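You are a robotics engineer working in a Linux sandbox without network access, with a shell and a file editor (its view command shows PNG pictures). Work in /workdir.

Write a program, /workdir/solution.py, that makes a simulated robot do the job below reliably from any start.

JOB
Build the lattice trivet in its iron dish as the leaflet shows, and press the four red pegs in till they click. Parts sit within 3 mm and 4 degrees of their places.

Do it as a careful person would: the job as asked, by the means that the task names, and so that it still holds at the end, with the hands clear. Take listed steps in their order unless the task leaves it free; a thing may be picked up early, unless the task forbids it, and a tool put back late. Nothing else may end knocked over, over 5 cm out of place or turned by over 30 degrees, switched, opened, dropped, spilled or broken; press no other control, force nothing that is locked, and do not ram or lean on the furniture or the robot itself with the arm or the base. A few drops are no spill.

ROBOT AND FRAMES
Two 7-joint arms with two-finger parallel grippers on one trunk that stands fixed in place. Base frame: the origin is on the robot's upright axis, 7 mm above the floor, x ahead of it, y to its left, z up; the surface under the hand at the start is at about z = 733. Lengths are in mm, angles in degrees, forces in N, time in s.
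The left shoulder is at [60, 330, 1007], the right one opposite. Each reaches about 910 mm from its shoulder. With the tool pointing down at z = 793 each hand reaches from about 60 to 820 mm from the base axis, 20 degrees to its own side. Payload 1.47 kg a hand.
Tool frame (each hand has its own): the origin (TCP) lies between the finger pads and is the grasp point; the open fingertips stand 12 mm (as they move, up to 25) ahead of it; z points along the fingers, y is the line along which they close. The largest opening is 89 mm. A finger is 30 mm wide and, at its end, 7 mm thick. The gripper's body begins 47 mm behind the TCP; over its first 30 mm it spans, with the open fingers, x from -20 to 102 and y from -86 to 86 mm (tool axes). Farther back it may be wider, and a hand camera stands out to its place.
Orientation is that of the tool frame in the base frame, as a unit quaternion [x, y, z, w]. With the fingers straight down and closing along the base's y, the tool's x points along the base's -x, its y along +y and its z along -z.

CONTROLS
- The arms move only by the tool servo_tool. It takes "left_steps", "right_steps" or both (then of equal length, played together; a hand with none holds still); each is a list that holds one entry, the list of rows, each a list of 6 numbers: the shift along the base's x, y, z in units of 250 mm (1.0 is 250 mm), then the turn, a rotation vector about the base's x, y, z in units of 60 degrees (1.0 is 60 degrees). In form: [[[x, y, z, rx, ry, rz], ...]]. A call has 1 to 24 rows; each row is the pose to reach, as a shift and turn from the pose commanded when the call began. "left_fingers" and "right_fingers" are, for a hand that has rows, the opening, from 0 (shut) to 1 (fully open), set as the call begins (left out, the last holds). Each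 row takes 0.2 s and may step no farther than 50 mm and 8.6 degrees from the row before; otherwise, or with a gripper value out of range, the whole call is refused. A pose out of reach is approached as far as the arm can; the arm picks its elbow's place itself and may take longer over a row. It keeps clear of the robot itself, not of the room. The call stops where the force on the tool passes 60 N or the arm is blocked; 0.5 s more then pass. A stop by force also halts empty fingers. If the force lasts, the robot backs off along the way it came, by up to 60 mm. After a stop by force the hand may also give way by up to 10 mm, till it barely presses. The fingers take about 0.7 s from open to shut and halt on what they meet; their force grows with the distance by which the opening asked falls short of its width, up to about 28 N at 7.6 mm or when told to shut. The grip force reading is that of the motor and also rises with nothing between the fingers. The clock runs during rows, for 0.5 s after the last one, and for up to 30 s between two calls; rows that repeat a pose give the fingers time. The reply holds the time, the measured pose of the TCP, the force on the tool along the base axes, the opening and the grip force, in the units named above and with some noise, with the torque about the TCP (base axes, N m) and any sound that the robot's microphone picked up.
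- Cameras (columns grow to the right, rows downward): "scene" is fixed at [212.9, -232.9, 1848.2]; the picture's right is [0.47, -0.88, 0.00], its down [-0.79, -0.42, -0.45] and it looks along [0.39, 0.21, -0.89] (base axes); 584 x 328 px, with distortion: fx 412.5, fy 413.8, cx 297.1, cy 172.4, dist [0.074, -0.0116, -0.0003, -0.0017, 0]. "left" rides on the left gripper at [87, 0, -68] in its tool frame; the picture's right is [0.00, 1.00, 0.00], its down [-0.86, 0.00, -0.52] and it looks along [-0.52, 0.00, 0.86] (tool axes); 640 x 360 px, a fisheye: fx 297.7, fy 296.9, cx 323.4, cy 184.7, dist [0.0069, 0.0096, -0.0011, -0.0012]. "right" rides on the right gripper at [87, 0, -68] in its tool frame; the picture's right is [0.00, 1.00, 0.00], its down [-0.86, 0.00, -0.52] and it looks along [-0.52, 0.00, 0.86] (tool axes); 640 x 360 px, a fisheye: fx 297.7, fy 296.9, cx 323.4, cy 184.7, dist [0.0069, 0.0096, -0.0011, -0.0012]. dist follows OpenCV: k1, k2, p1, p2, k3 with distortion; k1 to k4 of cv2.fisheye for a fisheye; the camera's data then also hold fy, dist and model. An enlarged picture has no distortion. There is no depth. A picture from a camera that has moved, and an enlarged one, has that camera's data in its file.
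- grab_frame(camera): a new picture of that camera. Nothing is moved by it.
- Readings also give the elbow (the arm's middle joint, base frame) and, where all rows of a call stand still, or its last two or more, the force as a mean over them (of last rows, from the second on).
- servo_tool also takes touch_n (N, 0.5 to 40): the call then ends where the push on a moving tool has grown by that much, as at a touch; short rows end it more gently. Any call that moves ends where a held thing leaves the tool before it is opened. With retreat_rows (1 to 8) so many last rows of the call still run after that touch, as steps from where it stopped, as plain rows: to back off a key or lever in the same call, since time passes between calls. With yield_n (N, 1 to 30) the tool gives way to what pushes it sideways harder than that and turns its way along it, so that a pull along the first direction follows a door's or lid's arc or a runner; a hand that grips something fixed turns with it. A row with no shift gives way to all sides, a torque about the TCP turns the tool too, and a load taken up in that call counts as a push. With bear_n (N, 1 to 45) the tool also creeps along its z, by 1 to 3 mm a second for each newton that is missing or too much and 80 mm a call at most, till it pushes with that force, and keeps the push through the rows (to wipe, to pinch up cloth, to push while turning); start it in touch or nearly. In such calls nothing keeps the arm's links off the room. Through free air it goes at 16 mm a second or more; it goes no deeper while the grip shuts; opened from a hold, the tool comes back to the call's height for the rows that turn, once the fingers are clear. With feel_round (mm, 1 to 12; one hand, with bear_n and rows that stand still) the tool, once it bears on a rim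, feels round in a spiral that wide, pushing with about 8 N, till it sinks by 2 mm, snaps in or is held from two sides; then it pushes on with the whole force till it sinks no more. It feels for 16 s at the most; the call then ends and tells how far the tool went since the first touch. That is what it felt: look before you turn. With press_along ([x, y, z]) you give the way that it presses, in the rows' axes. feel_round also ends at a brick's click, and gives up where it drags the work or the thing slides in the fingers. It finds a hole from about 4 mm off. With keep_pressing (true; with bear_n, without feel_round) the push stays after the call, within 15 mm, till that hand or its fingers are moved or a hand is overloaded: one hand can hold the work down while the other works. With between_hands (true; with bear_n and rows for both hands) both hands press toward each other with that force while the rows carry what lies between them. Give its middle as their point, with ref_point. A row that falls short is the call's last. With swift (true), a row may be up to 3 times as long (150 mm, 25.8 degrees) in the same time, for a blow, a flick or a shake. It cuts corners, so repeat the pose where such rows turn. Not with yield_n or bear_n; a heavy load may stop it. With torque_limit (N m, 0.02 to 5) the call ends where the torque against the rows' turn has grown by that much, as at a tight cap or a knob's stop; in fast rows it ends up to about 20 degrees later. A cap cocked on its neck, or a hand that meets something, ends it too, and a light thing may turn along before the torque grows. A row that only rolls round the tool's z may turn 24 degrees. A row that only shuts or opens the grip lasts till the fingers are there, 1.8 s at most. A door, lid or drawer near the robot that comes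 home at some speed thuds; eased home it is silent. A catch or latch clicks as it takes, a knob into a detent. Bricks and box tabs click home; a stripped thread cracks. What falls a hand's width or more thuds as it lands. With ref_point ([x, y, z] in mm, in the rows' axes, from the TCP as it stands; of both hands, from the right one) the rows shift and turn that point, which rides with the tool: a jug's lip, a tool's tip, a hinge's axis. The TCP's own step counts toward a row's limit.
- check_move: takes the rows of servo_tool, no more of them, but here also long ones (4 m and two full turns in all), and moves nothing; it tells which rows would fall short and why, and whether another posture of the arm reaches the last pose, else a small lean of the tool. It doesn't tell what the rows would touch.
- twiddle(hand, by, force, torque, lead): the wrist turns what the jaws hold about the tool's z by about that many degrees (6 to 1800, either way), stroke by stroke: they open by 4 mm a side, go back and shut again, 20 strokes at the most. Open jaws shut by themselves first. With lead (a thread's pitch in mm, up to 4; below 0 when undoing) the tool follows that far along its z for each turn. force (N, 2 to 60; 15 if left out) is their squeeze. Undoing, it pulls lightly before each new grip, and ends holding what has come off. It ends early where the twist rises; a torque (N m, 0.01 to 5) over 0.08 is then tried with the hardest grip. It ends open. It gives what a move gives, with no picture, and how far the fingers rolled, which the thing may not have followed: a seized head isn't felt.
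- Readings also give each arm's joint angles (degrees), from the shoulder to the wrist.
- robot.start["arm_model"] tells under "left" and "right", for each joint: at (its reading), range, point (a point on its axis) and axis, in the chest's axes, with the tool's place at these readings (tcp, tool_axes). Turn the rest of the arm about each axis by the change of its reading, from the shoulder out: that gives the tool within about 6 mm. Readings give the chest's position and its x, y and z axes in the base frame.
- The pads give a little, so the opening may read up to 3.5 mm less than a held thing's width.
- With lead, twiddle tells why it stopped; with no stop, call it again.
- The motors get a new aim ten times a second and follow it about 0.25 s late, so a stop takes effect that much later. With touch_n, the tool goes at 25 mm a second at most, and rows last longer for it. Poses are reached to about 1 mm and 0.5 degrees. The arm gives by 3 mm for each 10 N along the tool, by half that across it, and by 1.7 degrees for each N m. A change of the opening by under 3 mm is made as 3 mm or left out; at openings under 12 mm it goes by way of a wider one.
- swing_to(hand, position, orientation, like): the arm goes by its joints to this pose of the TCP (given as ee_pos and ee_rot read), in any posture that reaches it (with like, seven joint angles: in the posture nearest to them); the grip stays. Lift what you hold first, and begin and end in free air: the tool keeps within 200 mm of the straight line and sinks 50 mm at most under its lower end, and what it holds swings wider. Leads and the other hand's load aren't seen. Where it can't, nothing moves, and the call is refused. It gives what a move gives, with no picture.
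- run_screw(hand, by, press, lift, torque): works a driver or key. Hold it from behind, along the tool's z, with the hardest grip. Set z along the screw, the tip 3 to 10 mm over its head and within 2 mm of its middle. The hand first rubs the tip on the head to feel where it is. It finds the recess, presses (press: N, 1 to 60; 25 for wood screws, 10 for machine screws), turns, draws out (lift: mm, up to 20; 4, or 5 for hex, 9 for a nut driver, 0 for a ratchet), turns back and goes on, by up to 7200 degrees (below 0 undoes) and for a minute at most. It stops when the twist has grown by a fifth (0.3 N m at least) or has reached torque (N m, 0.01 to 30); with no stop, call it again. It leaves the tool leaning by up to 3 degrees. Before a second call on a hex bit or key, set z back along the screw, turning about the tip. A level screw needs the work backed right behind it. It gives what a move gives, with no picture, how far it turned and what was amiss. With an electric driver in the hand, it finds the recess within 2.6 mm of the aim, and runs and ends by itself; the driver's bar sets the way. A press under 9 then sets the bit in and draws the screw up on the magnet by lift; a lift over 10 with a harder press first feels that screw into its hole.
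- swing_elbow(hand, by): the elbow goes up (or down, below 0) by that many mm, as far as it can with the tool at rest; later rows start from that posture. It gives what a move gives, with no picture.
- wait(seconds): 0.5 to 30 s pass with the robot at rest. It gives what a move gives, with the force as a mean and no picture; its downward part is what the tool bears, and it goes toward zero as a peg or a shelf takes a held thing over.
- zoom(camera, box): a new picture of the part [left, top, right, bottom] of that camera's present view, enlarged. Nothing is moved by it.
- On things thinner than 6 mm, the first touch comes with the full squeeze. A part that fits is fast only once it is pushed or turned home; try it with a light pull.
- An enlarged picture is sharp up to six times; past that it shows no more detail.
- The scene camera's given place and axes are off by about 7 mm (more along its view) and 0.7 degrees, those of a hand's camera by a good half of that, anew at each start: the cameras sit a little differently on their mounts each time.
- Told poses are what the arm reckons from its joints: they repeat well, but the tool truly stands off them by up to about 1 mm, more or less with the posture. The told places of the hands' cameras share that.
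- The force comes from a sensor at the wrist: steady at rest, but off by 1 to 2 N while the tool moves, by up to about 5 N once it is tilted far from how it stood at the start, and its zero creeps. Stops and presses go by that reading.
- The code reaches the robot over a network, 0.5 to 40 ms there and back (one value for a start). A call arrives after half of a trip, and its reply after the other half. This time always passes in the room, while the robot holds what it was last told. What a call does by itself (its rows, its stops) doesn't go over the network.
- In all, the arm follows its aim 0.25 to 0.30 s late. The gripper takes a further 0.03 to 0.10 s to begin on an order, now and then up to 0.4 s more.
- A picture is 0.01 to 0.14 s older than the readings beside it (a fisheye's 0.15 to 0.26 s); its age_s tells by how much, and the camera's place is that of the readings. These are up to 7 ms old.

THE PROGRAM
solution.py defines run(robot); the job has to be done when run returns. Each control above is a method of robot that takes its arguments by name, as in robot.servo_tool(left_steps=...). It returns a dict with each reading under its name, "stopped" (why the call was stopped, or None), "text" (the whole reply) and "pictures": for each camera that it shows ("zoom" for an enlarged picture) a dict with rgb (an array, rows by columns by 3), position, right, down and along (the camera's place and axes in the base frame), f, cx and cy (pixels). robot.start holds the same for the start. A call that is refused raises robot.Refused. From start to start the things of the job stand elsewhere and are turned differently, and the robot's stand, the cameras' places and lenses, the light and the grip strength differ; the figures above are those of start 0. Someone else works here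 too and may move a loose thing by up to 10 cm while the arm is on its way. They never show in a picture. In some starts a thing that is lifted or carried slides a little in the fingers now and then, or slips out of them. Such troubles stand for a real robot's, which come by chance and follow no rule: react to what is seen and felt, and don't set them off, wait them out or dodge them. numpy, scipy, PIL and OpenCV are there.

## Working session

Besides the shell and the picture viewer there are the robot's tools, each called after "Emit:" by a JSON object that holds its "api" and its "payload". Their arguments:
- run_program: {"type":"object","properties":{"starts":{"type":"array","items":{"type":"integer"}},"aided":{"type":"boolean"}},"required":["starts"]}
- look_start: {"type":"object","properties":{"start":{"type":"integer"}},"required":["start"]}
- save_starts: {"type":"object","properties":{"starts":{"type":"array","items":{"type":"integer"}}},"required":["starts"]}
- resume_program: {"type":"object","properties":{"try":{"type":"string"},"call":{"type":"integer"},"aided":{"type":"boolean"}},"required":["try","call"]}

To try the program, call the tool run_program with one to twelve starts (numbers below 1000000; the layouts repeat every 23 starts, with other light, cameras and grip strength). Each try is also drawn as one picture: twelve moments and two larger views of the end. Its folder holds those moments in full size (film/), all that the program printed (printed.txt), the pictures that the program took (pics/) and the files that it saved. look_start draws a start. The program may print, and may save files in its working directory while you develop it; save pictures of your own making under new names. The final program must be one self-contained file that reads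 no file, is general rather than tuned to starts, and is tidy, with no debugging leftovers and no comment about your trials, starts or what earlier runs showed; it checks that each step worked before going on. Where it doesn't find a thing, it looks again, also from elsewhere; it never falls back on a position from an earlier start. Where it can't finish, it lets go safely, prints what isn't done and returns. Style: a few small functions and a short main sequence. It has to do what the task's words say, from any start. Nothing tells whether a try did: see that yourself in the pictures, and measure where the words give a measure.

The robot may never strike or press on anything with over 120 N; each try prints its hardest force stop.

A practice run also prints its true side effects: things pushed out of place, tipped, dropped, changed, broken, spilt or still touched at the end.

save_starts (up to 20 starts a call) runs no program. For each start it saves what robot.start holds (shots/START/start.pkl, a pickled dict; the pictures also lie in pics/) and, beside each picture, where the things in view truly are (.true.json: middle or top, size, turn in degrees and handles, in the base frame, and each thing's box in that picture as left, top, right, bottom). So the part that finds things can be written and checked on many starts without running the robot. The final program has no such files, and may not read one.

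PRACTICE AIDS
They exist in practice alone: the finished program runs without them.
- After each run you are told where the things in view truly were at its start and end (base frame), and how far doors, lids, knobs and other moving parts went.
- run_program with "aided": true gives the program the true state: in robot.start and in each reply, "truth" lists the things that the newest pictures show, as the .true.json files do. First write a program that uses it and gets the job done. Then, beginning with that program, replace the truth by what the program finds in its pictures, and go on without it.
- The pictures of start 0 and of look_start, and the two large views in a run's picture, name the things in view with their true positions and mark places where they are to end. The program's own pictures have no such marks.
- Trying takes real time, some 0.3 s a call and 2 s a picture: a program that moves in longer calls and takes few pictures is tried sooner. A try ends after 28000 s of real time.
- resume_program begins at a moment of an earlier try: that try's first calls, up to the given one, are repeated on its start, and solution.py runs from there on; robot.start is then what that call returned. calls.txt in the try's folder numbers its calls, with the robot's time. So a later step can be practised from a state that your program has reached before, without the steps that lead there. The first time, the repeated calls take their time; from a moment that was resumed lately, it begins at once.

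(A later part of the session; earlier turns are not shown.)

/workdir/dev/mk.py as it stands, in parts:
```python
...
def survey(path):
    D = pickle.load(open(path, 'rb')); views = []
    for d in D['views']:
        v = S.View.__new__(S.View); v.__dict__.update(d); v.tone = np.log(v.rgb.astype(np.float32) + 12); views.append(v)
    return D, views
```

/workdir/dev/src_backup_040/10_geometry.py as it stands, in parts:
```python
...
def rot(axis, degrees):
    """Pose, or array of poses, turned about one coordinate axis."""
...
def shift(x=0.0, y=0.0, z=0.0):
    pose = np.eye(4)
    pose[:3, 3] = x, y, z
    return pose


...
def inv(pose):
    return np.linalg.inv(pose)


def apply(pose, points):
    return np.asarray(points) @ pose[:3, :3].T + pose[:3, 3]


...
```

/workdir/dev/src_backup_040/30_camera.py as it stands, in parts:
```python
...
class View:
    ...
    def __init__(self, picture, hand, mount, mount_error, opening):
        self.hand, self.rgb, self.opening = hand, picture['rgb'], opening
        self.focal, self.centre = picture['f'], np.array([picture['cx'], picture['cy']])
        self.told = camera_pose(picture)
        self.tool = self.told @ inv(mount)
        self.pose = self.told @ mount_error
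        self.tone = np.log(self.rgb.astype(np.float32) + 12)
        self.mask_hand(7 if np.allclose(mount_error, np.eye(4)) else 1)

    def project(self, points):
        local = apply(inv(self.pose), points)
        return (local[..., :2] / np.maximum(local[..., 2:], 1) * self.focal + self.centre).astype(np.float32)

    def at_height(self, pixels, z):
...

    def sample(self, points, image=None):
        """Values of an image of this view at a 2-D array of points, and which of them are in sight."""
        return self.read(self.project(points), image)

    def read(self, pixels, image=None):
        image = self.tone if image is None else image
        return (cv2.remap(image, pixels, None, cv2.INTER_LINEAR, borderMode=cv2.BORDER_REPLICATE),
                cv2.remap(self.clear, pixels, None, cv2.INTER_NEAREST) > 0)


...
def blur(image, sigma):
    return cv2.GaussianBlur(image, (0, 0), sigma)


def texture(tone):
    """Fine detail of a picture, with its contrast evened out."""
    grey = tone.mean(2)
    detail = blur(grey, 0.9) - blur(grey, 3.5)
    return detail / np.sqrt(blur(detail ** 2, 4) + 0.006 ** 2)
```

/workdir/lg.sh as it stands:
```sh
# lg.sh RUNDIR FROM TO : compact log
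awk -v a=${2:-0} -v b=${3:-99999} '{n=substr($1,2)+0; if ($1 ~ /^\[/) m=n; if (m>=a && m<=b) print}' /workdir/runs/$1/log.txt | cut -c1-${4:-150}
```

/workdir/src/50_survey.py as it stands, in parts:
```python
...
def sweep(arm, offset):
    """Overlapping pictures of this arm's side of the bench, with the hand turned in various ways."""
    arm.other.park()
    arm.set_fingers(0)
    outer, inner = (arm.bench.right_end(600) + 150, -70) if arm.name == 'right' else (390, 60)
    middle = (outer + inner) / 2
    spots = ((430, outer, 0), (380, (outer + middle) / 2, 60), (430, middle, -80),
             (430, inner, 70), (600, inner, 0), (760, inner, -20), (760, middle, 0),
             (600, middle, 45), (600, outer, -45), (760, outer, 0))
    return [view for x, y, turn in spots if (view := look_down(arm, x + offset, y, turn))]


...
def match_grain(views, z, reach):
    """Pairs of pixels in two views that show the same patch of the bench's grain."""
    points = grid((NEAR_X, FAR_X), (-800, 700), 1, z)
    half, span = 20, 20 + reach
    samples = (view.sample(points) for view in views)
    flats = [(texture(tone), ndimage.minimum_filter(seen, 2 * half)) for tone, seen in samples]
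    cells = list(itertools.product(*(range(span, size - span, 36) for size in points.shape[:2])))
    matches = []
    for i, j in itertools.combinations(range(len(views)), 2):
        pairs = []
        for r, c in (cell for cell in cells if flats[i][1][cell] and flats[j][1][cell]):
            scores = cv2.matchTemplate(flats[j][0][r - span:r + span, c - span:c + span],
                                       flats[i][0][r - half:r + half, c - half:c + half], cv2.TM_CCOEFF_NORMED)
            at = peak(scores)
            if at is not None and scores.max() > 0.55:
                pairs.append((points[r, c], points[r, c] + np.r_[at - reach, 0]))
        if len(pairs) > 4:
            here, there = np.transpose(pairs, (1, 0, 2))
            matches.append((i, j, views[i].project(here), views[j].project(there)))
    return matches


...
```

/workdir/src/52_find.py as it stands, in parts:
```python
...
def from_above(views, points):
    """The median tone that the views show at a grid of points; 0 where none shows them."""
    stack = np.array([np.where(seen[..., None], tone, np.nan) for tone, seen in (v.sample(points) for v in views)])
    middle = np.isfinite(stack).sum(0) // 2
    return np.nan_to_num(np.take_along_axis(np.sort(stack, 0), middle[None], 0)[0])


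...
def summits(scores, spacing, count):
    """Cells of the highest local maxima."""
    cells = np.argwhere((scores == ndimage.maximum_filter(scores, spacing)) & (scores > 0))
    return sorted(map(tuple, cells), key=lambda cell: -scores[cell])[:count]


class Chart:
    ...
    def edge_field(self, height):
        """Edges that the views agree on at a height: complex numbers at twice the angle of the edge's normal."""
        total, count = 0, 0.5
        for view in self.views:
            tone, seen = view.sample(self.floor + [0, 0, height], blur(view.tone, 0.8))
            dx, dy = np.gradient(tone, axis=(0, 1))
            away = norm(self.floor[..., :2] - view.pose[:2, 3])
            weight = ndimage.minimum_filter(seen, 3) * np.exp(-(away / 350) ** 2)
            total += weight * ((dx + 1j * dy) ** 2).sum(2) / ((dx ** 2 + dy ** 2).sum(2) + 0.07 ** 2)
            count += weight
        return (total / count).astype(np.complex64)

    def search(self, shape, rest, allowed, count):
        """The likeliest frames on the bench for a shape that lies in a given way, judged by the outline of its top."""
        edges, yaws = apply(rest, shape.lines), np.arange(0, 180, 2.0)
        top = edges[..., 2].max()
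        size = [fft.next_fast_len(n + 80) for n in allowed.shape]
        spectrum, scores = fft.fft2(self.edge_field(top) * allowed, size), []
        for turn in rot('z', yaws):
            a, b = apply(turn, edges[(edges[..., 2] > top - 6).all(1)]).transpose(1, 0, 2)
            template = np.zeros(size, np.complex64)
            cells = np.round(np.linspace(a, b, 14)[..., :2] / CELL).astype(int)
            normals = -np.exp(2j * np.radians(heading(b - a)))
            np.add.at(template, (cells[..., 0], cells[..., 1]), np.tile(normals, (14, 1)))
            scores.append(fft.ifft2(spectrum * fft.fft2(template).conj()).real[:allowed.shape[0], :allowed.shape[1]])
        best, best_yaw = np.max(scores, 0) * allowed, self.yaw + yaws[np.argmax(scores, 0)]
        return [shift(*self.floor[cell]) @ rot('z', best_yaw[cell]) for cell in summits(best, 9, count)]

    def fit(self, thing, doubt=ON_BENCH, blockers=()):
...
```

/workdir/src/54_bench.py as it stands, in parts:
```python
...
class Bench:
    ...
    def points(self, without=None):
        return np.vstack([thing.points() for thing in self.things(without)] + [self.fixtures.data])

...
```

```bash
cd /workdir; cat src/54_bench.py src/60_plan.py
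```

```text
# ---------------------------------------------------------------- what stands where

class Bench:
    """What is known of the bench top and of everything on it."""

    def __init__(self):
        self.z, self.z_doubt = ROUGH_BENCH_HEIGHT, 20.0
        self.wall = shift(y=-800)
        self.fixtures = cKDTree(np.empty((0, 3)))
        self.dish, self.loose, self.lifted = None, [], None
        self.built, self.pressed, self.click_heard = set(), set(), False

    def right_end(self, x):
        return self.wall[1, 3] + (x - self.wall[0, 3]) * self.wall[1, 0] / self.wall[0, 0]

    def distance(self, points):
        """How far points are from the wall, from tall things and from the layer in which the parts lie."""
        tall = self.fixtures.query(points, eps=0.1, distance_upper_bound=140)[0]
        return np.min([apply(inv(self.wall), points)[..., 1], points[..., 2] - self.z - 30, tall], 0)

    def lattice(self, frame=None):
        """The parts that are in their places."""
        frame = self.dish.pose if frame is None else frame
        return [Thing(shape, frame @ place) for step, (shape, place) in enumerate(LEAFLET) if step in self.built]

    def things(self, without=None):
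        return [thing for thing in (self.dish, *self.lattice(), *self.loose) if thing is not without]

    def points(self, without=None):
        return np.vstack([thing.points() for thing in self.things(without)] + [self.fixtures.data])

    def free_spots(self):
        """Spots between the arms, the roomiest first."""
        spots = grid((380, 560), (-250, 250), 20, self.z).reshape(-1, 3).astype(float)
        room = cKDTree(self.points()[:, :2]).query(spots[:, :2])[0]
        return spots[np.argsort(0.3 * norm(spots[:, :2] - [460, 20]) - np.minimum(room, 130))]

    def take_stock(self, views):
        chart = Chart(views, self.wall, self.z)
        self.dish = chart.fit(Thing(DISH, chart.search(DISH, np.eye(4), chart.open, 1)[0]))
        if self.dish.match < 0.3:
            raise Trouble('the dish is not to be seen')
        clutter = chart.clutter(self.dish)
        self.fixtures = cKDTree(chart.obstacles(clutter))
        wanted = [BLOCK] + [shape for step, (shape, _) in enumerate(LEAFLET) if step not in self.built]
        allowed = chart.open & ~ndimage.maximum_filter(clutter, 7) & (norm(chart.floor - self.dish.position) > 122)
        self.loose = chart.loose_things(wanted, allowed, [self.dish] + self.lattice(), self.lifted)


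def feel_bench_height(arm):
    """Touches a free spot of the bench with the shut fingers."""
    bench, spot = arm.bench, arm.bench.free_spots()[0]
    touching = tool_down(spot + [0, 0, fingertip(0)], heading(spot - arm.shoulder))
    arm.travel(shift(z=HOVER + 20) @ touching)
    arm.move(shift(z=-20) @ touching, step=3, touch_n=3)
    height = arm.pose[2, 3] - fingertip(0)
    arm.rise(HOVER)
    if abs(height - bench.z) > 18:
        raise Trouble('the bench is not as high as it looks')
    bench.z, bench.z_doubt = height, 0.3


def survey(arms, bench, offset=0):
    """Looks over the whole bench with both hand cameras and finds everything on it."""
    def interpret():
        bench.z, errors = calibrate(views, bench.z, bench.z_doubt)
        for arm in arms:
            arm.mount_error = errors[arm.name]
        for view in views:
            view.mask_hand(2)
        bench.take_stock(views)

    left, right = arms
    if bench.dish is None:
        right.rise(120)
        bench.wall = find_right_end(right.look(right.pose[:3, 3] + [150, -500, -400]), bench.z)
    views = sweep(right, offset) + sweep(left, offset)
    if bench.z_doubt > 1:
        interpret()
        feel_bench_height(left)
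    interpret()


# ---------------------------------------------------------------- choosing grips

PLAY = 11.0
LOOK_OPENING = 40.0


@dataclass(eq=False)
class Grip:
    """Where the tool stands in a part's frame, how wide the part is there, and how awkward that is."""
    pose: np.ndarray
    width: float
    cost: float = 0.0
    play: float = PLAY

    @property
    def opening(self):
        return self.width + self.play

    def boxes(self):
        return hand_boxes(self.opening, self.width)


@dataclass(eq=False)
class Reach:
    """An arm that applies a grip with its tool at a pose; without one the cost is infinite."""
    cost: float = np.inf
    arm: Arm = None
    grip: Grip = None
    tool: np.ndarray = None

    def __lt__(self, other):
        return self.cost < other.cost

    def __bool__(self):
        return bool(self.cost < np.inf)


def pinch(lean, depth):
    """Tool pose whose fingers reach so deep along z, about the z axis, while leaning about y."""
    side = -1 if lean < 0 else 1
    corner = np.interp(abs(lean), (0, 10, 20, 30, 45, 60, 90), (-16, -14, -10, -6, 0, 4, 5))
    return shift(side * corner, 0, depth) @ rot('y', lean) @ shift(side * 16, 0, -fingertip(16))


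def both_ways(*values):
    return sorted({sign * value for value in values for sign in (1, -1)}, key=abs)


def grips_of(shape):
    """The ways to hold a part, the best first."""
    if shape is PEG:
        ends = ((shift(z=-STEM_LENGTH), 14, 2 * STEM_RADIUS),
                (shift(z=HEAD_HEIGHT) @ FINGERS_DOWN, 10, 2 * HEAD_RADIUS))
        grips = [Grip(end @ pinch(lean, depth), width, abs(lean) / 40 + min(lean ** 2 / 2000, 1.5))
                 for end, depth, width in ends for lean in both_ways(0, 10, 20, 30, 45, 55, 65, 77, 90)]
        grips.append(Grip(shift(z=-STEM_LENGTH) @ pinch(0, 7), 2 * STEM_RADIUS, 4))
    else:
        faces = zip(rot('x', [0, 90, 180, 270]), (SLAT_HEIGHT, SLAT_WIDTH) * 2, (SLAT_WIDTH, SLAT_HEIGHT) * 2)
        offsets = [x for x in both_ways(0, 26, 48, 64, 80, 92) if abs(x) < shape.length / 2 - 10]
        grips = [Grip(face @ shift(x, 0, -height / 2) @ pinch(lean, depth), width,
                      (x / 40) ** 2 + abs(lean) / 15 + (14 - depth) / 3)
                 for face, height, width in faces for x in offsets
                 for lean in both_ways(0, 10, 20, 30, 45) for depth in (14, 9)]
        for grip in grips:
            ends_hidden = apply(inv(grip.pose), [shape.length / 2, 0, 0])[0] > 100
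            grip.cost += 3 * (ends_hidden and shape is LONG_WALNUT)
    return sorted(grips, key=lambda grip: grip.cost)


def likenesses(shape):
    """The turns that leave a part as it is."""
    return rot('z', np.arange(0, 360, 15 if shape is PEG else 180))


def hand_gap(tool, boxes, points):
    local = apply(inv(tool), points)
    local = local[box_distance(box((-60, 117), 90, (-200, 25)), local) < 10]
    return min(box_distance(bounds, local).min(initial=10) for bounds in boxes)


def try_reach(arm, grip, tool, points):
    """Rates coming down to a tool pose among these points, and opening or closing the fingers there."""
    if tool[2, 2] > -0.4 or abs(tool[2, 1]) > 0.45:
        return Reach()
    boxes = grip.boxes()
    if min(apply(tool, corners(bounds))[:, 2].min() for bounds in boxes) < arm.bench.z + 1.5:
        return Reach()
    joints, hover_cost = arm.best_posture(shift(z=HOVER) @ tool)
    if hover_cost == np.inf:
        return Reach()
    gap = hand_gap(tool, boxes, points)
    if gap < 1 or arm.room(joints, arm.other.parked_posture(), loaded=False)[0] < 0:
        return Reach()
    return Reach(grip.cost + max(hover_cost, arm.best_posture(tool)[1]) + (10 - gap) ** 2 / 25, arm, grip, tool)


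def reach_to_take(arm, grip, part, points):
    """The best way to take a part with a grip."""
    return min(try_reach(arm, grip, part.pose @ turn @ grip.pose, points) for turn in likenesses(part.shape))


def reach_to_put(arm, grip, shape, goal, points):
    """The best way to bring a part to a pose with a grip; the last few millimetres it may sink by itself."""
    return min(try_reach(arm, grip, shift(z=3) @ goal @ turn @ grip.pose, points) for turn in likenesses(shape))


def cheapest(grips, rate):
    """The best reach that rate gives for any of the grips, which come sorted by cost."""
    best = Reach()
    for grip in grips:
        if grip.cost + 1.5 < best.cost:
            best = min(best, rate(grip))
    return best


def plan_direct(arm, part, goal):
    """How this arm can take a part so that it can also put it at the goal."""
    def rate(grip):
        put = reach_to_put(arm, grip, part.shape, goal, points)
        take = reach_to_take(arm, grip, part, points) if put else Reach()
        take.cost += put.cost - grip.cost
        return take

    points = arm.bench.points(without=part)
    return cheapest(grips_of(part.shape), rate)


def plan_taking(arm, part):
    """How this arm can get hold of a part at all, if need be with the fingers barely wider than it."""
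    points, grips = arm.bench.points(without=part), grips_of(part.shape)
    grips += [Grip(grip.pose, grip.width, grip.cost + grips[-1].cost, 4) for grip in grips]
    return cheapest(grips, lambda grip: reach_to_take(arm, grip, part, points))


def ways_to_put(arm, shape, goal):
    points = arm.bench.points()
    return sorted(filter(None, (reach_to_put(arm, grip, shape, goal, points) for grip in grips_of(shape))))


def second_grips(shape, first, puts):
    """The grips, the best first, that leave room for a first hand on the part and suit one of the puts."""
    first_hand = np.vstack([fill(bounds, 5) for bounds in first.boxes()])
    for put, turn in itertools.product(puts, likenesses(shape)[::6 if shape is PEG else 1]):
        grip = Grip(turn @ put.grip.pose, put.grip.width, put.cost)
        if hand_gap(inv(first.pose) @ grip.pose, grip.boxes(), first_hand) > 2:
            yield grip


def plan_giving(arm, part, puts):
    """How this arm can take a part so that the other can take it over and make one of the puts."""
    def rate(grip):
        take = reach_to_take(arm, grip, part, points)
        second = take and next(second_grips(part.shape, grip, puts), None)
        take.cost += second.cost - puts[0].cost if second else np.inf
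        return take

    points = arm.bench.points(without=part)
    return cheapest(grips_of(part.shape), rate) if puts else Reach()


def plan_setting_down(arm):
    """How the held part can be laid on a free spot between the arms."""
    shape, points, best = arm.held.shape, arm.bench.points(), Reach()
    surroundings = cKDTree(points[:, :2])
    spots, turns = arm.bench.free_spots()[:40:8], rot('z', np.arange(0, 360, 30))
    for spot, turn, rest in itertools.product(spots, turns, shape.rests):
        pose = shift(*spot) @ turn @ rest
        room = surroundings.query(apply(pose, shape.points)[:, :2])[0].min()
        if room > 8:
            reach = try_reach(arm, arm.grip, shift(z=3) @ pose @ arm.grip.pose, points)
            reach.cost += 200 / room
            best = min(best, reach)
    return best


def fingertips():
    """The ways to stand the shut fingers on a point, the best first."""
    return [Grip(FINGERS_DOWN @ rot('y', lean) @ shift(np.sign(lean) * 13, 0, -fingertip(0)), 0, abs(lean) / 4)
            for lean in both_ways(0, 10, 20, 30, 45, 55)]


def plan_pressing(arm, part):
    """How the shut fingers can be set on the middle of a part's top."""
    top, points = part.pose @ shift(z=part.shape.top), arm.bench.points()
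    return cheapest(fingertips(), lambda tip: reach_to_put(arm, tip, part.shape, top, points))


def ways_to_draw(arm, slat):
    """Reaches that set the shut fingers down behind a slat, each with a tool pose to which they can draw it nearer."""
    points, others = arm.bench.points(), arm.bench.points(without=slat)
    for along, turn, tip in itertools.product(both_ways(0, 50), both_ways(0, 25, 50), fingertips()):
        spot = apply(slat.pose, [along, 0, 0])
        outward = shift(*spot[:2], arm.bench.z + 7) @ rot('z', heading(spot - arm.shoulder) + turn)
        hook = min(try_reach(arm, tip, outward @ shift(behind) @ tip.pose, points) for behind in range(20, 60, 6))
        for pull in range(10, 101, 10) if hook else ():
            end = outward @ shift(20 - pull) @ tip.pose
            if not try_reach(arm, tip, end, others) or slat.distance(others + pull * outward[:3, 0]).min() < 5:
                break
            yield Reach(hook.cost + (abs(along) + abs(turn)) / 10 - pull / 4, arm, tip, hook.tool), end


def meeting_poses(giver, across):
    """Poses of the giver's tool over a free spot, with the taker's tool at the pose across from it."""
    toward = across[:3, 2] - [0, 0, 1]
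    aligned = np.eye(4)
    aligned[:3, :3] = Rotation.align_vectors([[0, giver.shoulder[1], 0]], [toward])[0].as_matrix()
    spot = giver.bench.free_spots()[0]
    for height, yaw, roll in itertools.product((110, 160, 230), (0, -25, 25), range(0, 360, 30)):
        centre = shift(*spot + [0, 0, height]) @ rot('z', yaw) @ rot('y', roll)
        yield height / 60, centre @ aligned @ shift(z=-fingertip(0))


def plan_meeting(giver, puts):
    """Where the giver should hold its part out, and the grip with which the other hand should take it."""
    def rate(grip):
        across, best = giver.held.pose @ grip.pose, Reach()
        for cost, tool in meeting_poses(giver, across):
            cost += grip.cost + abs(across[1, 1])
            cost += meeting_cost(giver, tool, tool @ across, best.cost - cost)
            best = min(best, Reach(cost, giver.other, grip, tool))
        return best

    return cheapest(second_grips(giver.held.shape, Grip(inv(giver.held.pose), giver.grip.width), puts), rate)


def meeting_cost(giver, giver_tool, taker_tool, limit):
    """How awkward a meeting is for both arms; infinite if it is over the limit or they come too close."""
    taker = giver.other
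    giver_joints, giver_cost = giver.best_posture(giver_tool)
    if giver_cost >= limit:
        return np.inf
    taker_joints, taker_cost = taker.best_posture(taker_tool @ shift(z=-HOVER))
    if giver_cost + taker_cost >= limit:
        return np.inf
    if min(giver.room(giver_joints, taker_joints), taker.room(taker_joints, giver_joints)) < 5:
        return np.inf
    return giver_cost + max(taker_cost, taker.best_posture(taker_tool)[1])
```

```bash
cd /workdir; cat src/70_handle.py src/90_main.py dev/debug.py
```

```text
# ---------------------------------------------------------------- handling the parts

IN_HAND = (2, 0.7, 1.4, 0.3, 3, 0.3)
IN_OTHER_HAND = (1, 1, 1, 1, 1.5, 1)
PRESS_FORCES = (13, 22, 28, 33, 38, 42, 45, 45, 45)


def look_at_part(arm, part):
    """The part as it lies under the hovering hand."""
    view = arm.look(part.position, part.shape.view_angle)
    head = apply(part.pose, [0, 0, HEAD_HEIGHT / 2])
    if part.shape is PEG and head[2] < arm.bench.z + HEAD_RADIUS + 1.5:
        seen = peg_at(np.r_[head[:2], arm.bench.z], [view])
    else:
        seen = fit([part], [view], ON_BENCH, blockers=arm.bench.things(without=part))
    if seen.match < LEAST_MATCH:
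        raise Trouble(f'the {part.shape.name} is no longer where it was')
    return seen


def close_on(arm, shape, grip):
    arm.set_fingers(0)
    if not -4 < arm.opening - grip.width < 2.5:
        arm.set_fingers(max(arm.opening, grip.width) + PLAY)
        raise Trouble(f'the {arm.name} hand got no proper hold of the {shape.name}')
    arm.held, arm.grip = Thing(shape, inv(grip.pose)), grip


def release(arm):
    arm.held = None
    arm.set_fingers(arm.grip.opening)


def take_easiest(choices, plan):
    """Picks up the part, with the arm, for which plan finds the easiest reach; returns that arm if there is one."""
    reach, part = min(((plan(arm, part), part) for arm, part in choices), key=lambda c: c[0], default=(Reach(), None))
    return take(reach.arm, part, reach, plan) if reach else None


def take(arm, part, reach, plan):
    """Picks a part up after a last look from just above it, and plans anew if it lies otherwise than thought."""
    arm.other.park()
    arm.set_fingers(LOOK_OPENING)
    for _ in range(3):
        arm.travel(shift(z=HOVER) @ reach.tool)
        seen = look_at_part(arm, part)
        arm.bench.loose[arm.bench.loose.index(part)] = seen
        tool = seen.pose @ inv(part.pose) @ reach.tool
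        if abs(part.pose[2, 2]) > 0.9 and part.shape is PEG:
            tool = shift(*seen.position - part.position) @ reach.tool
        if norm(seen.position - part.position) < 4 and norm(twist_to(tool, reach.tool)) < 10:
            break
        part, reach = seen, plan(arm, seen)
        if not reach:
            raise Trouble(f'the {part.shape.name} cannot be reached any more')
    arm.set_fingers(reach.grip.opening)
    arm.move(shift(z=30) @ tool, touch_n=4)
    if arm.move(tool, touch_n=4) and arm.pose[2, 3] > tool[2, 3] + 3:
        raise Trouble(f'the fingers met something above the {part.shape.name}')
    arm.bench.lifted = part.shape
    close_on(arm, part.shape, reach.grip)
    arm.bench.loose.remove(seen)
    arm.rise(HOVER)
    return arm


def look_at_load(holder, onlooker, doubt):
    """Finds out how a held part sits between the fingers; a slat that is not where expected may have swivelled."""
    shape, pads, fits = holder.held.shape, shift(z=fingertip(holder.opening) - 8), []
    view = onlooker.look(holder.load().position, shape.view_angle)
    hand = [] if onlooker is holder else [Thing(Shape('hand', None, hand_boxes(holder.grip.width)), holder.pose)]
    for swivel in [0] if shape is PEG else both_ways(0, 7, 14, 21):
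        pose = holder.pose @ pads @ rot('y', swivel) @ inv(pads) @ holder.held.pose
        fits.append(fit([Thing(shape, pose)], [view], doubt, holder.pose, hand))
        if fits[-1].match > 0.5:
            break
    seen = max(fits, key=lambda thing: thing.match)
    return seen if seen.match > 0.3 else holder.load()


def look_in_hand(arm):
    arm.held = Thing(arm.held.shape, inv(arm.pose) @ look_at_load(arm, arm, IN_HAND).pose)


def hand_over(giver, puts):
    """Passes the held part to the other hand, which takes it so that it can make one of the puts."""
    taker = giver.other
    look_in_hand(giver)
    meeting = plan_meeting(giver, puts)
    if not meeting:
        raise Trouble(f'the hands find no way to pass the {giver.held.shape.name}')
    giver.travel(meeting.tool)
    look_in_hand(giver)
    part, grip = giver.load(), meeting.grip
    taker.set_fingers(LOOK_OPENING)
    taker.travel(part.pose @ grip.pose @ shift(z=-HOVER))
    part = look_at_load(giver, taker, IN_OTHER_HAND)
    taker.set_fingers(grip.opening)
    if taker.move(part.pose @ grip.pose, touch_n=4):
        raise Trouble('the hands touched while passing a part')
    close_on(taker, part.shape, grip)
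    release(giver)
    giver.move(giver.aim @ shift(z=-HOVER), step=10)
    giver.park()
    return taker


def look_at_dish(arm):
    """Finds the dish anew from just above it; returns the frame of the lattice in it."""
    bench, blockers = arm.bench, [arm.load()] if arm.held else []
    view = arm.look((bench.dish.position + apply(arm.pose, [0, 0, 90])) / 2)
    dish = fit([bench.dish] + bench.lattice(), [view], (2, 2, 0.7, 0.15, 0.15, 0.7), blockers=blockers)
    if dish.match < 0.3:
        raise Trouble('the dish is no longer where it was')
    bench.dish = Thing(DISH, shift(*dish.position[:2], bench.z) @ rot('z', heading(dish.pose[:3, 0])))
    if not bench.built:
        return dish.pose
    parts = bench.lattice(dish.pose)
    first = fit(parts, [view], (1, 0.3, 0.05, 0.02, 0.02, 0.2), dish.pose, blockers)
    return first.pose @ inv(parts[0].pose) @ dish.pose


def push_in(arm, low_enough):
    """Pushes ever harder till a click is heard or the tool is low enough, then eases off."""
    start = arm.pose
    for force in PRESS_FORCES:
        arm.bear(force, None if arm.held else start)
        if arm.bench.click_heard or arm.pose[2, 3] < low_enough:
            break
        if arm.reply['stopped']:
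            arm.move(shift(z=arm.pose[2, 3] - start[2, 3]) @ start)
    if arm.push()[2] > 15:
        arm.bear(min(int(arm.push()[2]) // 2, 25))
    arm.bear(2)


def settle_slat(arm, z):
    """Lets a slat that has touched down find its notches; tells whether the tool got near to height z."""
    if arm.pose[2, 3] > z + 1.5:
        arm.press(arm.aim, 4, feel_round=3)
    return arm.pose[2, 3] < z + 6.5


def settle_peg(arm, z):
    """If a peg has touched down in its hole, pushes it deep enough to stand by itself; tells whether it got there."""
    arm.bear(6)
    if arm.pose[2, 3] > z + STEM_LENGTH - 2.3:
        return False
    deep = max(z + 8, arm.pose[2, 3] - 5.3)
    push_in(arm, deep)
    return arm.pose[2, 3] < deep + 1


def lower_into(arm, place):
    """Lowers the held part until it sits; where it lands on an edge, looks again and tries a little to each side."""
    settle = settle_peg if arm.held.shape is PEG else settle_slat
    for nudge in [np.zeros(3)] * 2 + list(2.3 * rot('z', [0, 180, 60, 240, 120, 300])[:, :3, 0]):
        look_in_hand(arm)
        seat = look_at_dish(arm) @ place @ inv(arm.held.pose)
        seat = shift(*apply(rot('z', heading(seat[:3, 0])), nudge)) @ seat
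        arm.move(shift(z=26) @ seat, touch_n=4)
        arm.move(shift(z=-4) @ seat, step=2, touch_n=4)
        if settle(arm, seat[2, 3]):
            return
        arm.rise(seat[2, 3] + HOVER - arm.aim[2, 3])
    raise Trouble(f'the {arm.held.shape.name} does not go into its place')


def put_in_place(arm, step):
    """Carries the held part to the dish and lets it go in its place."""
    bench, (shape, place) = arm.bench, LEAFLET[step]
    reach = reach_to_put(arm, arm.grip, shape, bench.dish.pose @ place, bench.points())
    if not reach:
        raise Trouble(f'the place of the {shape.name} is out of reach')
    arm.travel(shift(z=HOVER) @ reach.tool)
    lower_into(arm, inv(bench.dish.pose) @ shift(z=-3) @ reach.tool @ inv(arm.grip.pose))
    release(arm)
    arm.rise(HOVER)
    bench.built.add(step)


def set_down(arm):
    """Lays the held part on a free spot, or else on whatever is under it."""
    reach = plan_setting_down(arm)
    if reach:
        arm.travel(shift(z=HOVER) @ reach.tool)
        arm.bench.loose.append(Thing(arm.held.shape, shift(z=-3) @ reach.tool @ inv(arm.grip.pose)))
    arm.move(shift(z=arm.bench.z - arm.load().points()[:, 2].min() - 2) @ arm.aim, step=3, touch_n=3)
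    release(arm)
    arm.rise(HOVER)


def press_home(arms, bench, step):
    """Presses a part down with the shut fingers: a slat must then lie at its height, and a peg must have clicked."""
    shape, place = LEAFLET[step]
    reach = min(plan_pressing(arm, Thing(shape, bench.dish.pose @ place)) for arm in arms)
    if not reach:
        raise Trouble(f'no hand can press on the {shape.name}')
    arm, on_top = reach.arm, inv(bench.dish.pose) @ shift(z=-3) @ reach.tool
    arm.other.park()
    arm.travel(shift(z=HOVER) @ reach.tool)
    arm.set_fingers(0)
    home = look_at_dish(arm) @ on_top
    arm.move(shift(z=30) @ home, touch_n=4)
    if arm.move(shift(z=-5) @ home, step=3, touch_n=3):
        push_in(arm, home[2, 3] - 3.5) if shape is PEG else arm.bear(10)
    proud = arm.pose[2, 3] - home[2, 3]
    arm.rise(HOVER)
    if not -3.5 < proud < (STEM_LENGTH - 3 if shape is PEG else 2.7):
        bench.built.remove(step)
        raise Trouble(f'the {shape.name} is not in its place')
    if shape is PEG and not bench.click_heard:
        raise Trouble('a peg did not click')
    bench.click_heard, bench.lifted = False, None
    bench.pressed.add(step)


def draw_nearer(arms, slat):
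    """Draws a slat that is too far away to be gripped across the bench toward the robot."""
    arm = min(arms, key=lambda arm: norm(slat.position - arm.shoulder))
    hook, end = min(ways_to_draw(arm, slat), key=lambda way: way[0], default=(Reach(), None))
    if not hook:
        raise Trouble(f'the {slat.shape.name} is out of reach')
    arm.other.park()
    arm.set_fingers(0)
    arm.travel(shift(z=HOVER) @ hook.tool)
    arm.move(hook.tool, step=3, touch_n=3)
    arm.move(shift(z=arm.aim[2, 3] - end[2, 3]) @ end, touch_n=8)
    arm.rise(HOVER)


def fetch(arms, bench, step):
    """Gets the part for a step into a hand that can put it in its place; returns that arm."""
    shape, goal = LEAFLET[step][0], bench.dish.pose @ LEAFLET[step][1]
    for _ in range(3):
        parts = [part for part in bench.loose if part.shape is shape]
        in_the_way = [part for part in parts if shape is not PEG and part.position[2] > bench.z + 13]
        choices = list(itertools.product(arms, in_the_way or parts))
        if not choices:
            raise Trouble(f'no {shape.name} is to be seen')
        if arm := take_easiest(choices, lambda arm, part: plan_direct(arm, part, goal)):
            return arm
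        puts = {arm: ways_to_put(arm, shape, goal) for arm in arms}
        if arm := take_easiest(choices, lambda arm, part: plan_giving(arm, part, puts[arm.other])):
            return hand_over(arm, puts[arm.other])
        if arm := take_easiest(choices, plan_taking):
            set_down(arm)
        elif shape is not PEG:
            draw_nearer(arms, parts[0])
            survey(arms, bench)
    raise Trouble(f'no hand can bring a {shape.name} to its place')


# ---------------------------------------------------------------- the job

PATIENCE = 5


def free_hands(arms):
    """Brings both hands clear of the work and of each other, with nothing in them."""
    for arm in sorted(arms, key=lambda arm: bool(arm.held)):
        with suppress(Trouble):
            arm.rest()
        if norm(arm.pose[:3, 3] - arm.other.pose[:3, 3]) < 90:
            arm.move(arm.aim @ shift(z=-HOVER), step=10)
        elif arm.pose[2, 3] < arm.bench.z + 90:
            arm.rise(HOVER)
        if arm.held:
            set_down(arm)
        arm.park()


def build(arms, bench):
    """Does the leaflet's steps that are still to do, in their order."""
    for step in range(len(LEAFLET)):
        if step not in bench.built:
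            put_in_place(fetch(arms, bench, step), step)
        if step not in bench.pressed:
            press_home(arms, bench, step)


def run(robot):
    bench = Bench()
    arms = left, right = Arm(robot, 'left', bench), Arm(robot, 'right', bench)
    left.other, right.other = right, left
    setbacks = []
    while len(bench.pressed) < len(LEAFLET) and setbacks.count(len(bench.pressed)) < PATIENCE:
        try:
            if setbacks:
                free_hands(arms)
            survey(arms, bench, offset=(0, 0, 60, -40)[len(setbacks) % 4])
            build(arms, bench)
        except (Trouble, robot.Refused) as trouble:
            print(f'Setback: {trouble}.')
            setbacks.append(len(bench.pressed))
    with suppress(Trouble):
        free_hands(arms)
    undone = [shape.name for step, (shape, _) in enumerate(LEAFLET) if step not in bench.pressed]
    print(f'Not done: {", ".join(undone)}.' if undone else 'Done: the lattice is built and all four pegs have clicked.')




# ================= dev wrapper
import sys, pickle, time, traceback, warnings
np.set_printoptions(precision=2, suppress=True, linewidth=200)
_run = run
_S = dict(n=0, t=0, truth=[], pic=0, quiet=0, sv=0)
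def _p(*a): print(f'[{_S["n"]} t{_S["t"]:.0f}]', *a, file=_S['log'])
class _Robot:
    def __init__(s, r): s.r = r; s.start = r.start; s.Refused = r.Refused
    def __getattr__(s, k):
        f = getattr(s.r, k)
        def g(**kw):
            _S['n'] += 1
            try: r = f(**kw)
            except s.Refused as e:
                _p('REFUSED', k, e); raise
            _S['t'] = r.get('time', _S['t'])
            if 'truth' in r and k == 'zoom': _S['truth'] = r['truth']; _S.setdefault('all', []).extend(r['truth'])
            if k in ('servo_tool', 'swing_to'):
                h = kw.get('hand') or ('left' if 'left_steps' in kw else 'right')
                o = {a: (round(b * 89) if 'fingers' in a else b) for a, b in kw.items() if a not in ('hand', 'position', 'orientation', 'like') and 'steps' not in a}
                _p('   ', k[:5], h[0], o or '', np.array(r[h + '_ee_pos']), 'F', np.array(r[h + '_ft_force']), 'w', r[h + '_grip_width'],
                   np.round(r[h + '_joint angles']).astype(int) if k == 'swing_to' else '', (r['stopped'] or '').split('): ')[-1][:28])
            snd = [l for l in r['text'].splitlines() if any(w in l.lower() for w in ('sound', 'click', 'thud', 'heard'))]
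            if snd: _p('SOUND', snd)
            return r
        return g
def _err(t):
    c = [o for o in _S['truth'] if o['name'].endswith(t.shape.name)]
    if not c: return ''
    p = apply(t.pose, [0, 0, -3.75]) if t.shape is PEG else apply(t.pose, [0, 0, 8.5]) if t.shape is DISH else t.position
    o = min(c, key=lambda o: norm(np.array(o['centre']) - p))
    return np.r_[p - o['centre'], (heading(t.pose[:3, 0]) - o['yaw'] + 90) % 180 - 90].round(1)
def _draw(view, things, blockers=()):
    im = view.rgb.copy(); im[view.clear == 0] //= 2
    for a, b in view.project(visible_edges(things, view, blockers)) * 16:
        cv2.line(im, tuple(map(int, a)), tuple(map(int, b)), (0, 255, 255), 1, cv2.LINE_AA, 4)
    return im
_fit = fit
def fit(things, views, doubt, axes=np.eye(4), blockers=(), **k):
    r = _fit(things, views, doubt, axes, blockers, **k)
    if not _S['quiet']:
        m = r.pose @ inv(things[0].pose); tw = twist_to(r.pose, things[0].pose)
        _S['pic'] += 1
        _p('  fit', _S['pic'], sys._getframe(1).f_code.co_name, r.shape.name, len(things), f'm={r.match:.2f}', np.r_[tw[:3] @ axes[:3, :3], tw[3:] @ axes[:3, :3]].round(1), 'err', _err(r))
        try: cv2.imwrite(f'fit{_S["pic"]:03d}.jpg', _draw(views[0], [Thing(t.shape, m @ t.pose) for t in things], blockers)[..., ::-1])
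        except Exception as e: _p('nodraw', e)
    return r
def _wrap(name, quiet=False, after=None, owner=None):
    f = getattr(owner, name) if owner else globals().get(name)
    if f is None: return
    def g(*a, **k):
        t = time.process_time(); _S['quiet'] += quiet
        if not quiet and not after: _p('>>', name, [x for x in a if isinstance(x, int)])
        try: r = f(*a, **k)
        finally: _S['quiet'] -= quiet
        if after and not _S['quiet']: after(r, a, time.process_time() - t)
        return r
    setattr(owner, name, g) if owner else globals().__setitem__(name, g)
def _stock(r, a, t):
    b = a[0]; _S['truth'] = _S.get('all', [])[::-1]
    _p('stock z', round(b.z, 2), 'wall', b.right_end(600).round(), heading(b.wall[:3, 0]).round(1), 'built', sorted(b.built), f'{t:.0f}s')
    for x in ([b.dish] + b.loose) * bool(b.z_doubt < 1): _p('     ', x.shape.name, x.position.round(), round(heading(x.pose[:3, 0])), x.pose[2, :3].round(1), f'm={x.match:.2f}', _err(x))
    _S['sv'] += 1
    if b.z_doubt < 1: pickle.dump(dict(views=[{k: v for k, v in w.__dict__.items() if k != 'tone'} for w in a[1]], truth=_S.pop('all', []), wall=b.wall, z=b.z, built=set(b.built)), open(f'survey{_S["sv"]}.pkl', 'wb'))
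def _reach(name):
    def f(r, a, t): _p('  plan', name, a[0].name, f'{r.cost:.1f} {t:.1f}s', (r.tool[:3, 3].round(), r.tool[:3, 2].round(2), r.grip.pose[:3, 3].round(), r.grip.width) if r else '')
    return f
def _peg(r, a, t):
    _S['pic'] += 1; _p('  peg_at', _S['pic'], f'm={r.match:.2f}', r.position, r.pose[:3, 2], _err(r)); cv2.imwrite(f'fit{_S["pic"]:03d}.jpg', _draw(a[1][0], [r])[..., ::-1])
_wrap('take_stock', True, _stock, Bench); _wrap('peg_at', True, _peg)
for _n in ('plan_direct', 'plan_taking', 'plan_giving', 'plan_meeting'): _wrap(_n, True, _reach(_n))
for _n in ('survey', 'fetch', 'take', 'hand_over', 'put_in_place', 'press_peg', 'press_home', 'set_down', 'free_hands', 'inspect', 'scoop', 'lift_out'): _wrap(_n)
_fetch = fetch
def _tt(t): return (t.shape.name, t.pose.tolist(), float(t.match))
def fetch(arms, bench, step):
    open(f'state{_S["n"]}.txt', 'w').write(repr(dict(z=float(bench.z), wall=bench.wall.tolist(), fix=bench.fixtures.data.round().astype(int).tolist(), dish=_tt(bench.dish), loose=[_tt(t) for t in bench.loose], built=bench.built, pressed=bench.pressed,
        arms=[dict(mount=a.mount.tolist(), err=a.mount_error.tolist(), sh=a.shoulder.tolist(), lens={k: float(a.lens[k]) for k in ('f', 'cx', 'cy')}) for a in arms])))
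    return _fetch(arms, bench, step)
_T = Trouble.__init__
def _ti(s, *a): _T(s, *a); _p('TROUBLE', *a)
Trouble.__init__ = _ti
def _judge(robot):
    T = robot.grab_frame(camera='scene')['truth']; T = T if sum(o['name'].endswith(('dish', 'slat', 'red peg')) for o in T) == 12 else []
    d = [o for o in T if o['name'].endswith('dish')][0]
    F = shift(*d['centre'][:2], d['foot_top_z'][0]) @ rot('z', d['yaw'])
    E = []
    for sh, pl in LEAFLET:
        p = apply(F @ pl, [0, 0, -3.75 * (sh is PEG)])
        o = min((o for o in T if o['name'].endswith(sh.name)), key=lambda o: norm(p - o['centre']))
        E.append(np.r_[(o['centre'] - p) @ F[:3, :3], (sh is not PEG) * ((heading((F @ pl)[:3, 0]) - o['yaw'] + 90) % 180 - 90)])
    E = np.array(E); _p('errors', E.round(1).tolist())
    _p('END judge', norm(E[:, :3]).max().round(1), 'mm', abs(E[:, 3]).max().round(1), 'deg pegs z', E[7:, 2].round(1))
def run(robot):
    _S['log'] = open('log.txt', 'w', buffering=1)
    out = sys.stdout; sys.stdout = _S['log']
    try: _run(_Robot(robot))
    except Exception: traceback.print_exc(file=_S['log']); print(traceback.format_exc()[-100:], file=out)
    sys.stdout = out
    try: _judge(robot)
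    except Exception as e: _p('nojudge', e)
    _p('END cpu', round(time.process_time()))
    print(*[l[:110] for l in open('log.txt') if 'one:' in l or 'END j' in l][-3:], sep='')
```

```bash
cd /workdir; cp -r src dev/src_backup_047; python - <<'E'
import re
def sub(f, a, b):
    s = open(f).read(); assert s.count(a) == 1, (f, a, s.count(a)); open(f, 'w').write(s.replace(a, b))
f = 'src/30_camera.py'
sub(f, "        self.tone = np.log(self.rgb.astype(np.float32) + 12)\n", "")
sub(f, """        local = apply(inv(self.pose), points)
        return (local[..., :2] / np.maximum(local[..., 2:], 1) * self.focal + self.centre).astype(np.float32)
""", """        local = apply(np.float32(inv(self.pose)), np.float32(points))
        return local[..., :2] * (self.focal / np.maximum(local[..., 2:], 1)) + self.centre
""")
sub(f, "picture['f'], np.array([picture['cx'], picture['cy']])", "np.float32(picture['f']), np.float32([picture['cx'], picture['cy']])")
sub(f, '''    def sample(self, points, image=None):
        """Values of an image of this view at a 2-D array of points, and which of them are in sight."""
        return self.read(self.project(points), image)

    def read(self, pixels, image=None):
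        image = self.tone if image is None else image
        return (cv2.remap(image, pixels, None, cv2.INTER_LINEAR, borderMode=cv2.BORDER_REPLICATE),
                cv2.remap(self.clear, pixels, None, cv2.INTER_NEAREST) > 0)
''', '''    def sample(self, points, softness=0):
        """The tones (logarithms of the colours) at a 2-D array of points, and which of them are in sight."""
        return self.read(self.project(points), softness)

    def read(self, pixels, softness=0):
        image = blur(self.rgb, softness) if softness else self.rgb
        colours = cv2.remap(image, pixels, None, cv2.INTER_LINEAR, borderMode=cv2.BORDER_REPLICATE)
        return cv2.LUT(colours, TONES), cv2.remap(self.clear, pixels, None, cv2.INTER_NEAREST) > 0
''')
sub(f, "pictures\n\nclass View", "pictures\n\nTONES = np.log(np.arange(256, dtype=np.float32) + 12)\n\n\nclass View")
sub(f, "    return detail / np.sqrt(blur(detail ** 2, 4) + 0.006 ** 2)", "    return np.uint8(128 + 30 * (detail / np.sqrt(blur(detail ** 2, 4) + 0.006 ** 2)).clip(-4, 4))")
f = 'src/50_survey.py'
sub(f, '''    samples = (view.sample(points) for view in views)
    flats = [(texture(tone), ndimage.minimum_filter(seen, 2 * half)) for tone, seen in samples]
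    cells = list(itertools.product(*(range(span, size - span, 36) for size in points.shape[:2])))
    matches = []
''', '''    cells = list(itertools.product(*(range(span, size - span, 36) for size in points.shape[:2])))
    grains, in_sight, matches = [], [], []
    for view in views:
        tone, seen = view.sample(points)
        grains.append(texture(tone))
        in_sight.append({(r, c) for r, c in cells if seen[r - half:r + half, c - half:c + half].all()})
''')
sub(f, '''        for r, c in (cell for cell in cells if flats[i][1][cell] and flats[j][1][cell]):
            scores = cv2.matchTemplate(flats[j][0][r - span:r + span, c - span:c + span],
                                       flats[i][0][r - half:r + half, c - half:c + half], cv2.TM_CCOEFF_NORMED)
''', '''        for r, c in in_sight[i] & in_sight[j]:
            scores = cv2.matchTemplate(grains[j][r - span:r + span, c - span:c + span],
                                       grains[i][r - half:r + half, c - half:c + half], cv2.TM_CCOEFF_NORMED)
''')
f = 'src/52_find.py'
sub(f, '''    stack = np.array([np.where(seen[..., None], tone, np.nan) for tone, seen in (v.sample(points) for v in views)])
    middle = np.isfinite(stack).sum(0) // 2
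    return np.nan_to_num(np.take_along_axis(np.sort(stack, 0), middle[None], 0)[0])
''', '''    def median(strip):
        stack = np.array([np.where(seen[..., None], tone, np.nan) for tone, seen in (v.sample(strip) for v in views)])
        return np.take_along_axis(np.sort(stack, 0), np.isfinite(stack).sum(0, keepdims=True) // 2, 0)[0]

    return np.nan_to_num(np.concatenate([median(strip) for strip in np.array_split(points, 10)]))
''')
sub(f, '''        spectrum, scores = fft.fft2(self.edge_field(top) * allowed, size), []
        for turn in rot('z', yaws):
            a, b = apply(turn, edges''', '''        spectrum = fft.fft2(self.edge_field(top) * allowed, size)
        best, best_yaw = np.zeros((2, *allowed.shape))
        for yaw in range(0, 180, 2):
            a, b = apply(rot('z', yaw), edges''')
sub(f, '''            scores.append(fft.ifft2(spectrum * fft.fft2(template).conj()).real[:allowed.shape[0], :allowed.shape[1]])
        best, best_yaw = np.max(scores, 0) * allowed, self.yaw + yaws[np.argmax(scores, 0)]
        return [shift(*self.floor[cell]) @ rot('z', best_yaw[cell]) for cell in summits(best, 9, count)]
''', '''            scores = fft.ifft2(spectrum * fft.fft2(template).conj()).real[:allowed.shape[0], :allowed.shape[1]]
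            best, best_yaw = np.maximum(scores, best), np.where(scores > best, self.yaw + yaw, best_yaw)
        return [shift(*self.floor[cell]) @ rot('z', best_yaw[cell]) for cell in summits(best * allowed, 9, count)]
''')
sub(f, "        edges, yaws = apply(rest, shape.lines), np.arange(0, 180, 2.0)\n", "        edges = apply(rest, shape.lines)\n")
sub('dev/mk.py', "v.tone = np.log(v.rgb.astype(np.float32) + 12); ", "v.focal, v.centre = np.float32(v.focal), np.float32(v.centre); ")
sub(f, "blur(view.tone, 0.8))", "softness=0.8)")
E
grep -n "\.tone" src/*.py; cd dev; python t_mem.py ../runs/047_start95/survey2.pkl; python -c "import numpy; print(numpy.__version__)"
```

```text
src/52_find.py:45:        self.wood = np.median(self.tone(0), (0, 1))
src/52_find.py:55:        tone = self.tone(0)[:90]
src/52_find.py:60:        tone = self.tone(0) - self.wood
src/52_find.py:71:        tone = self.tone(CLUTTER_HEIGHT / 2) - self.wood
import 97 MB peak; now 97 0.5s
views 20 (640, 640, 3) 126 MB peak; now 126 0.5s
calibrate 249 MB peak; now 212 17.8s
stock 305 MB peak; now 215 72.6s
2.3.5
```

```bash
cd /workdir; bash lg.sh runs/047_start115 296 345 170; df -h /workdir | tail -1
```

```text
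/dev/vda        252G   15G   67G  18% /awk: fatal: cannot open file `/workdir/runs/runs/047_start115/log.txt' for reading: No such file or directory
```

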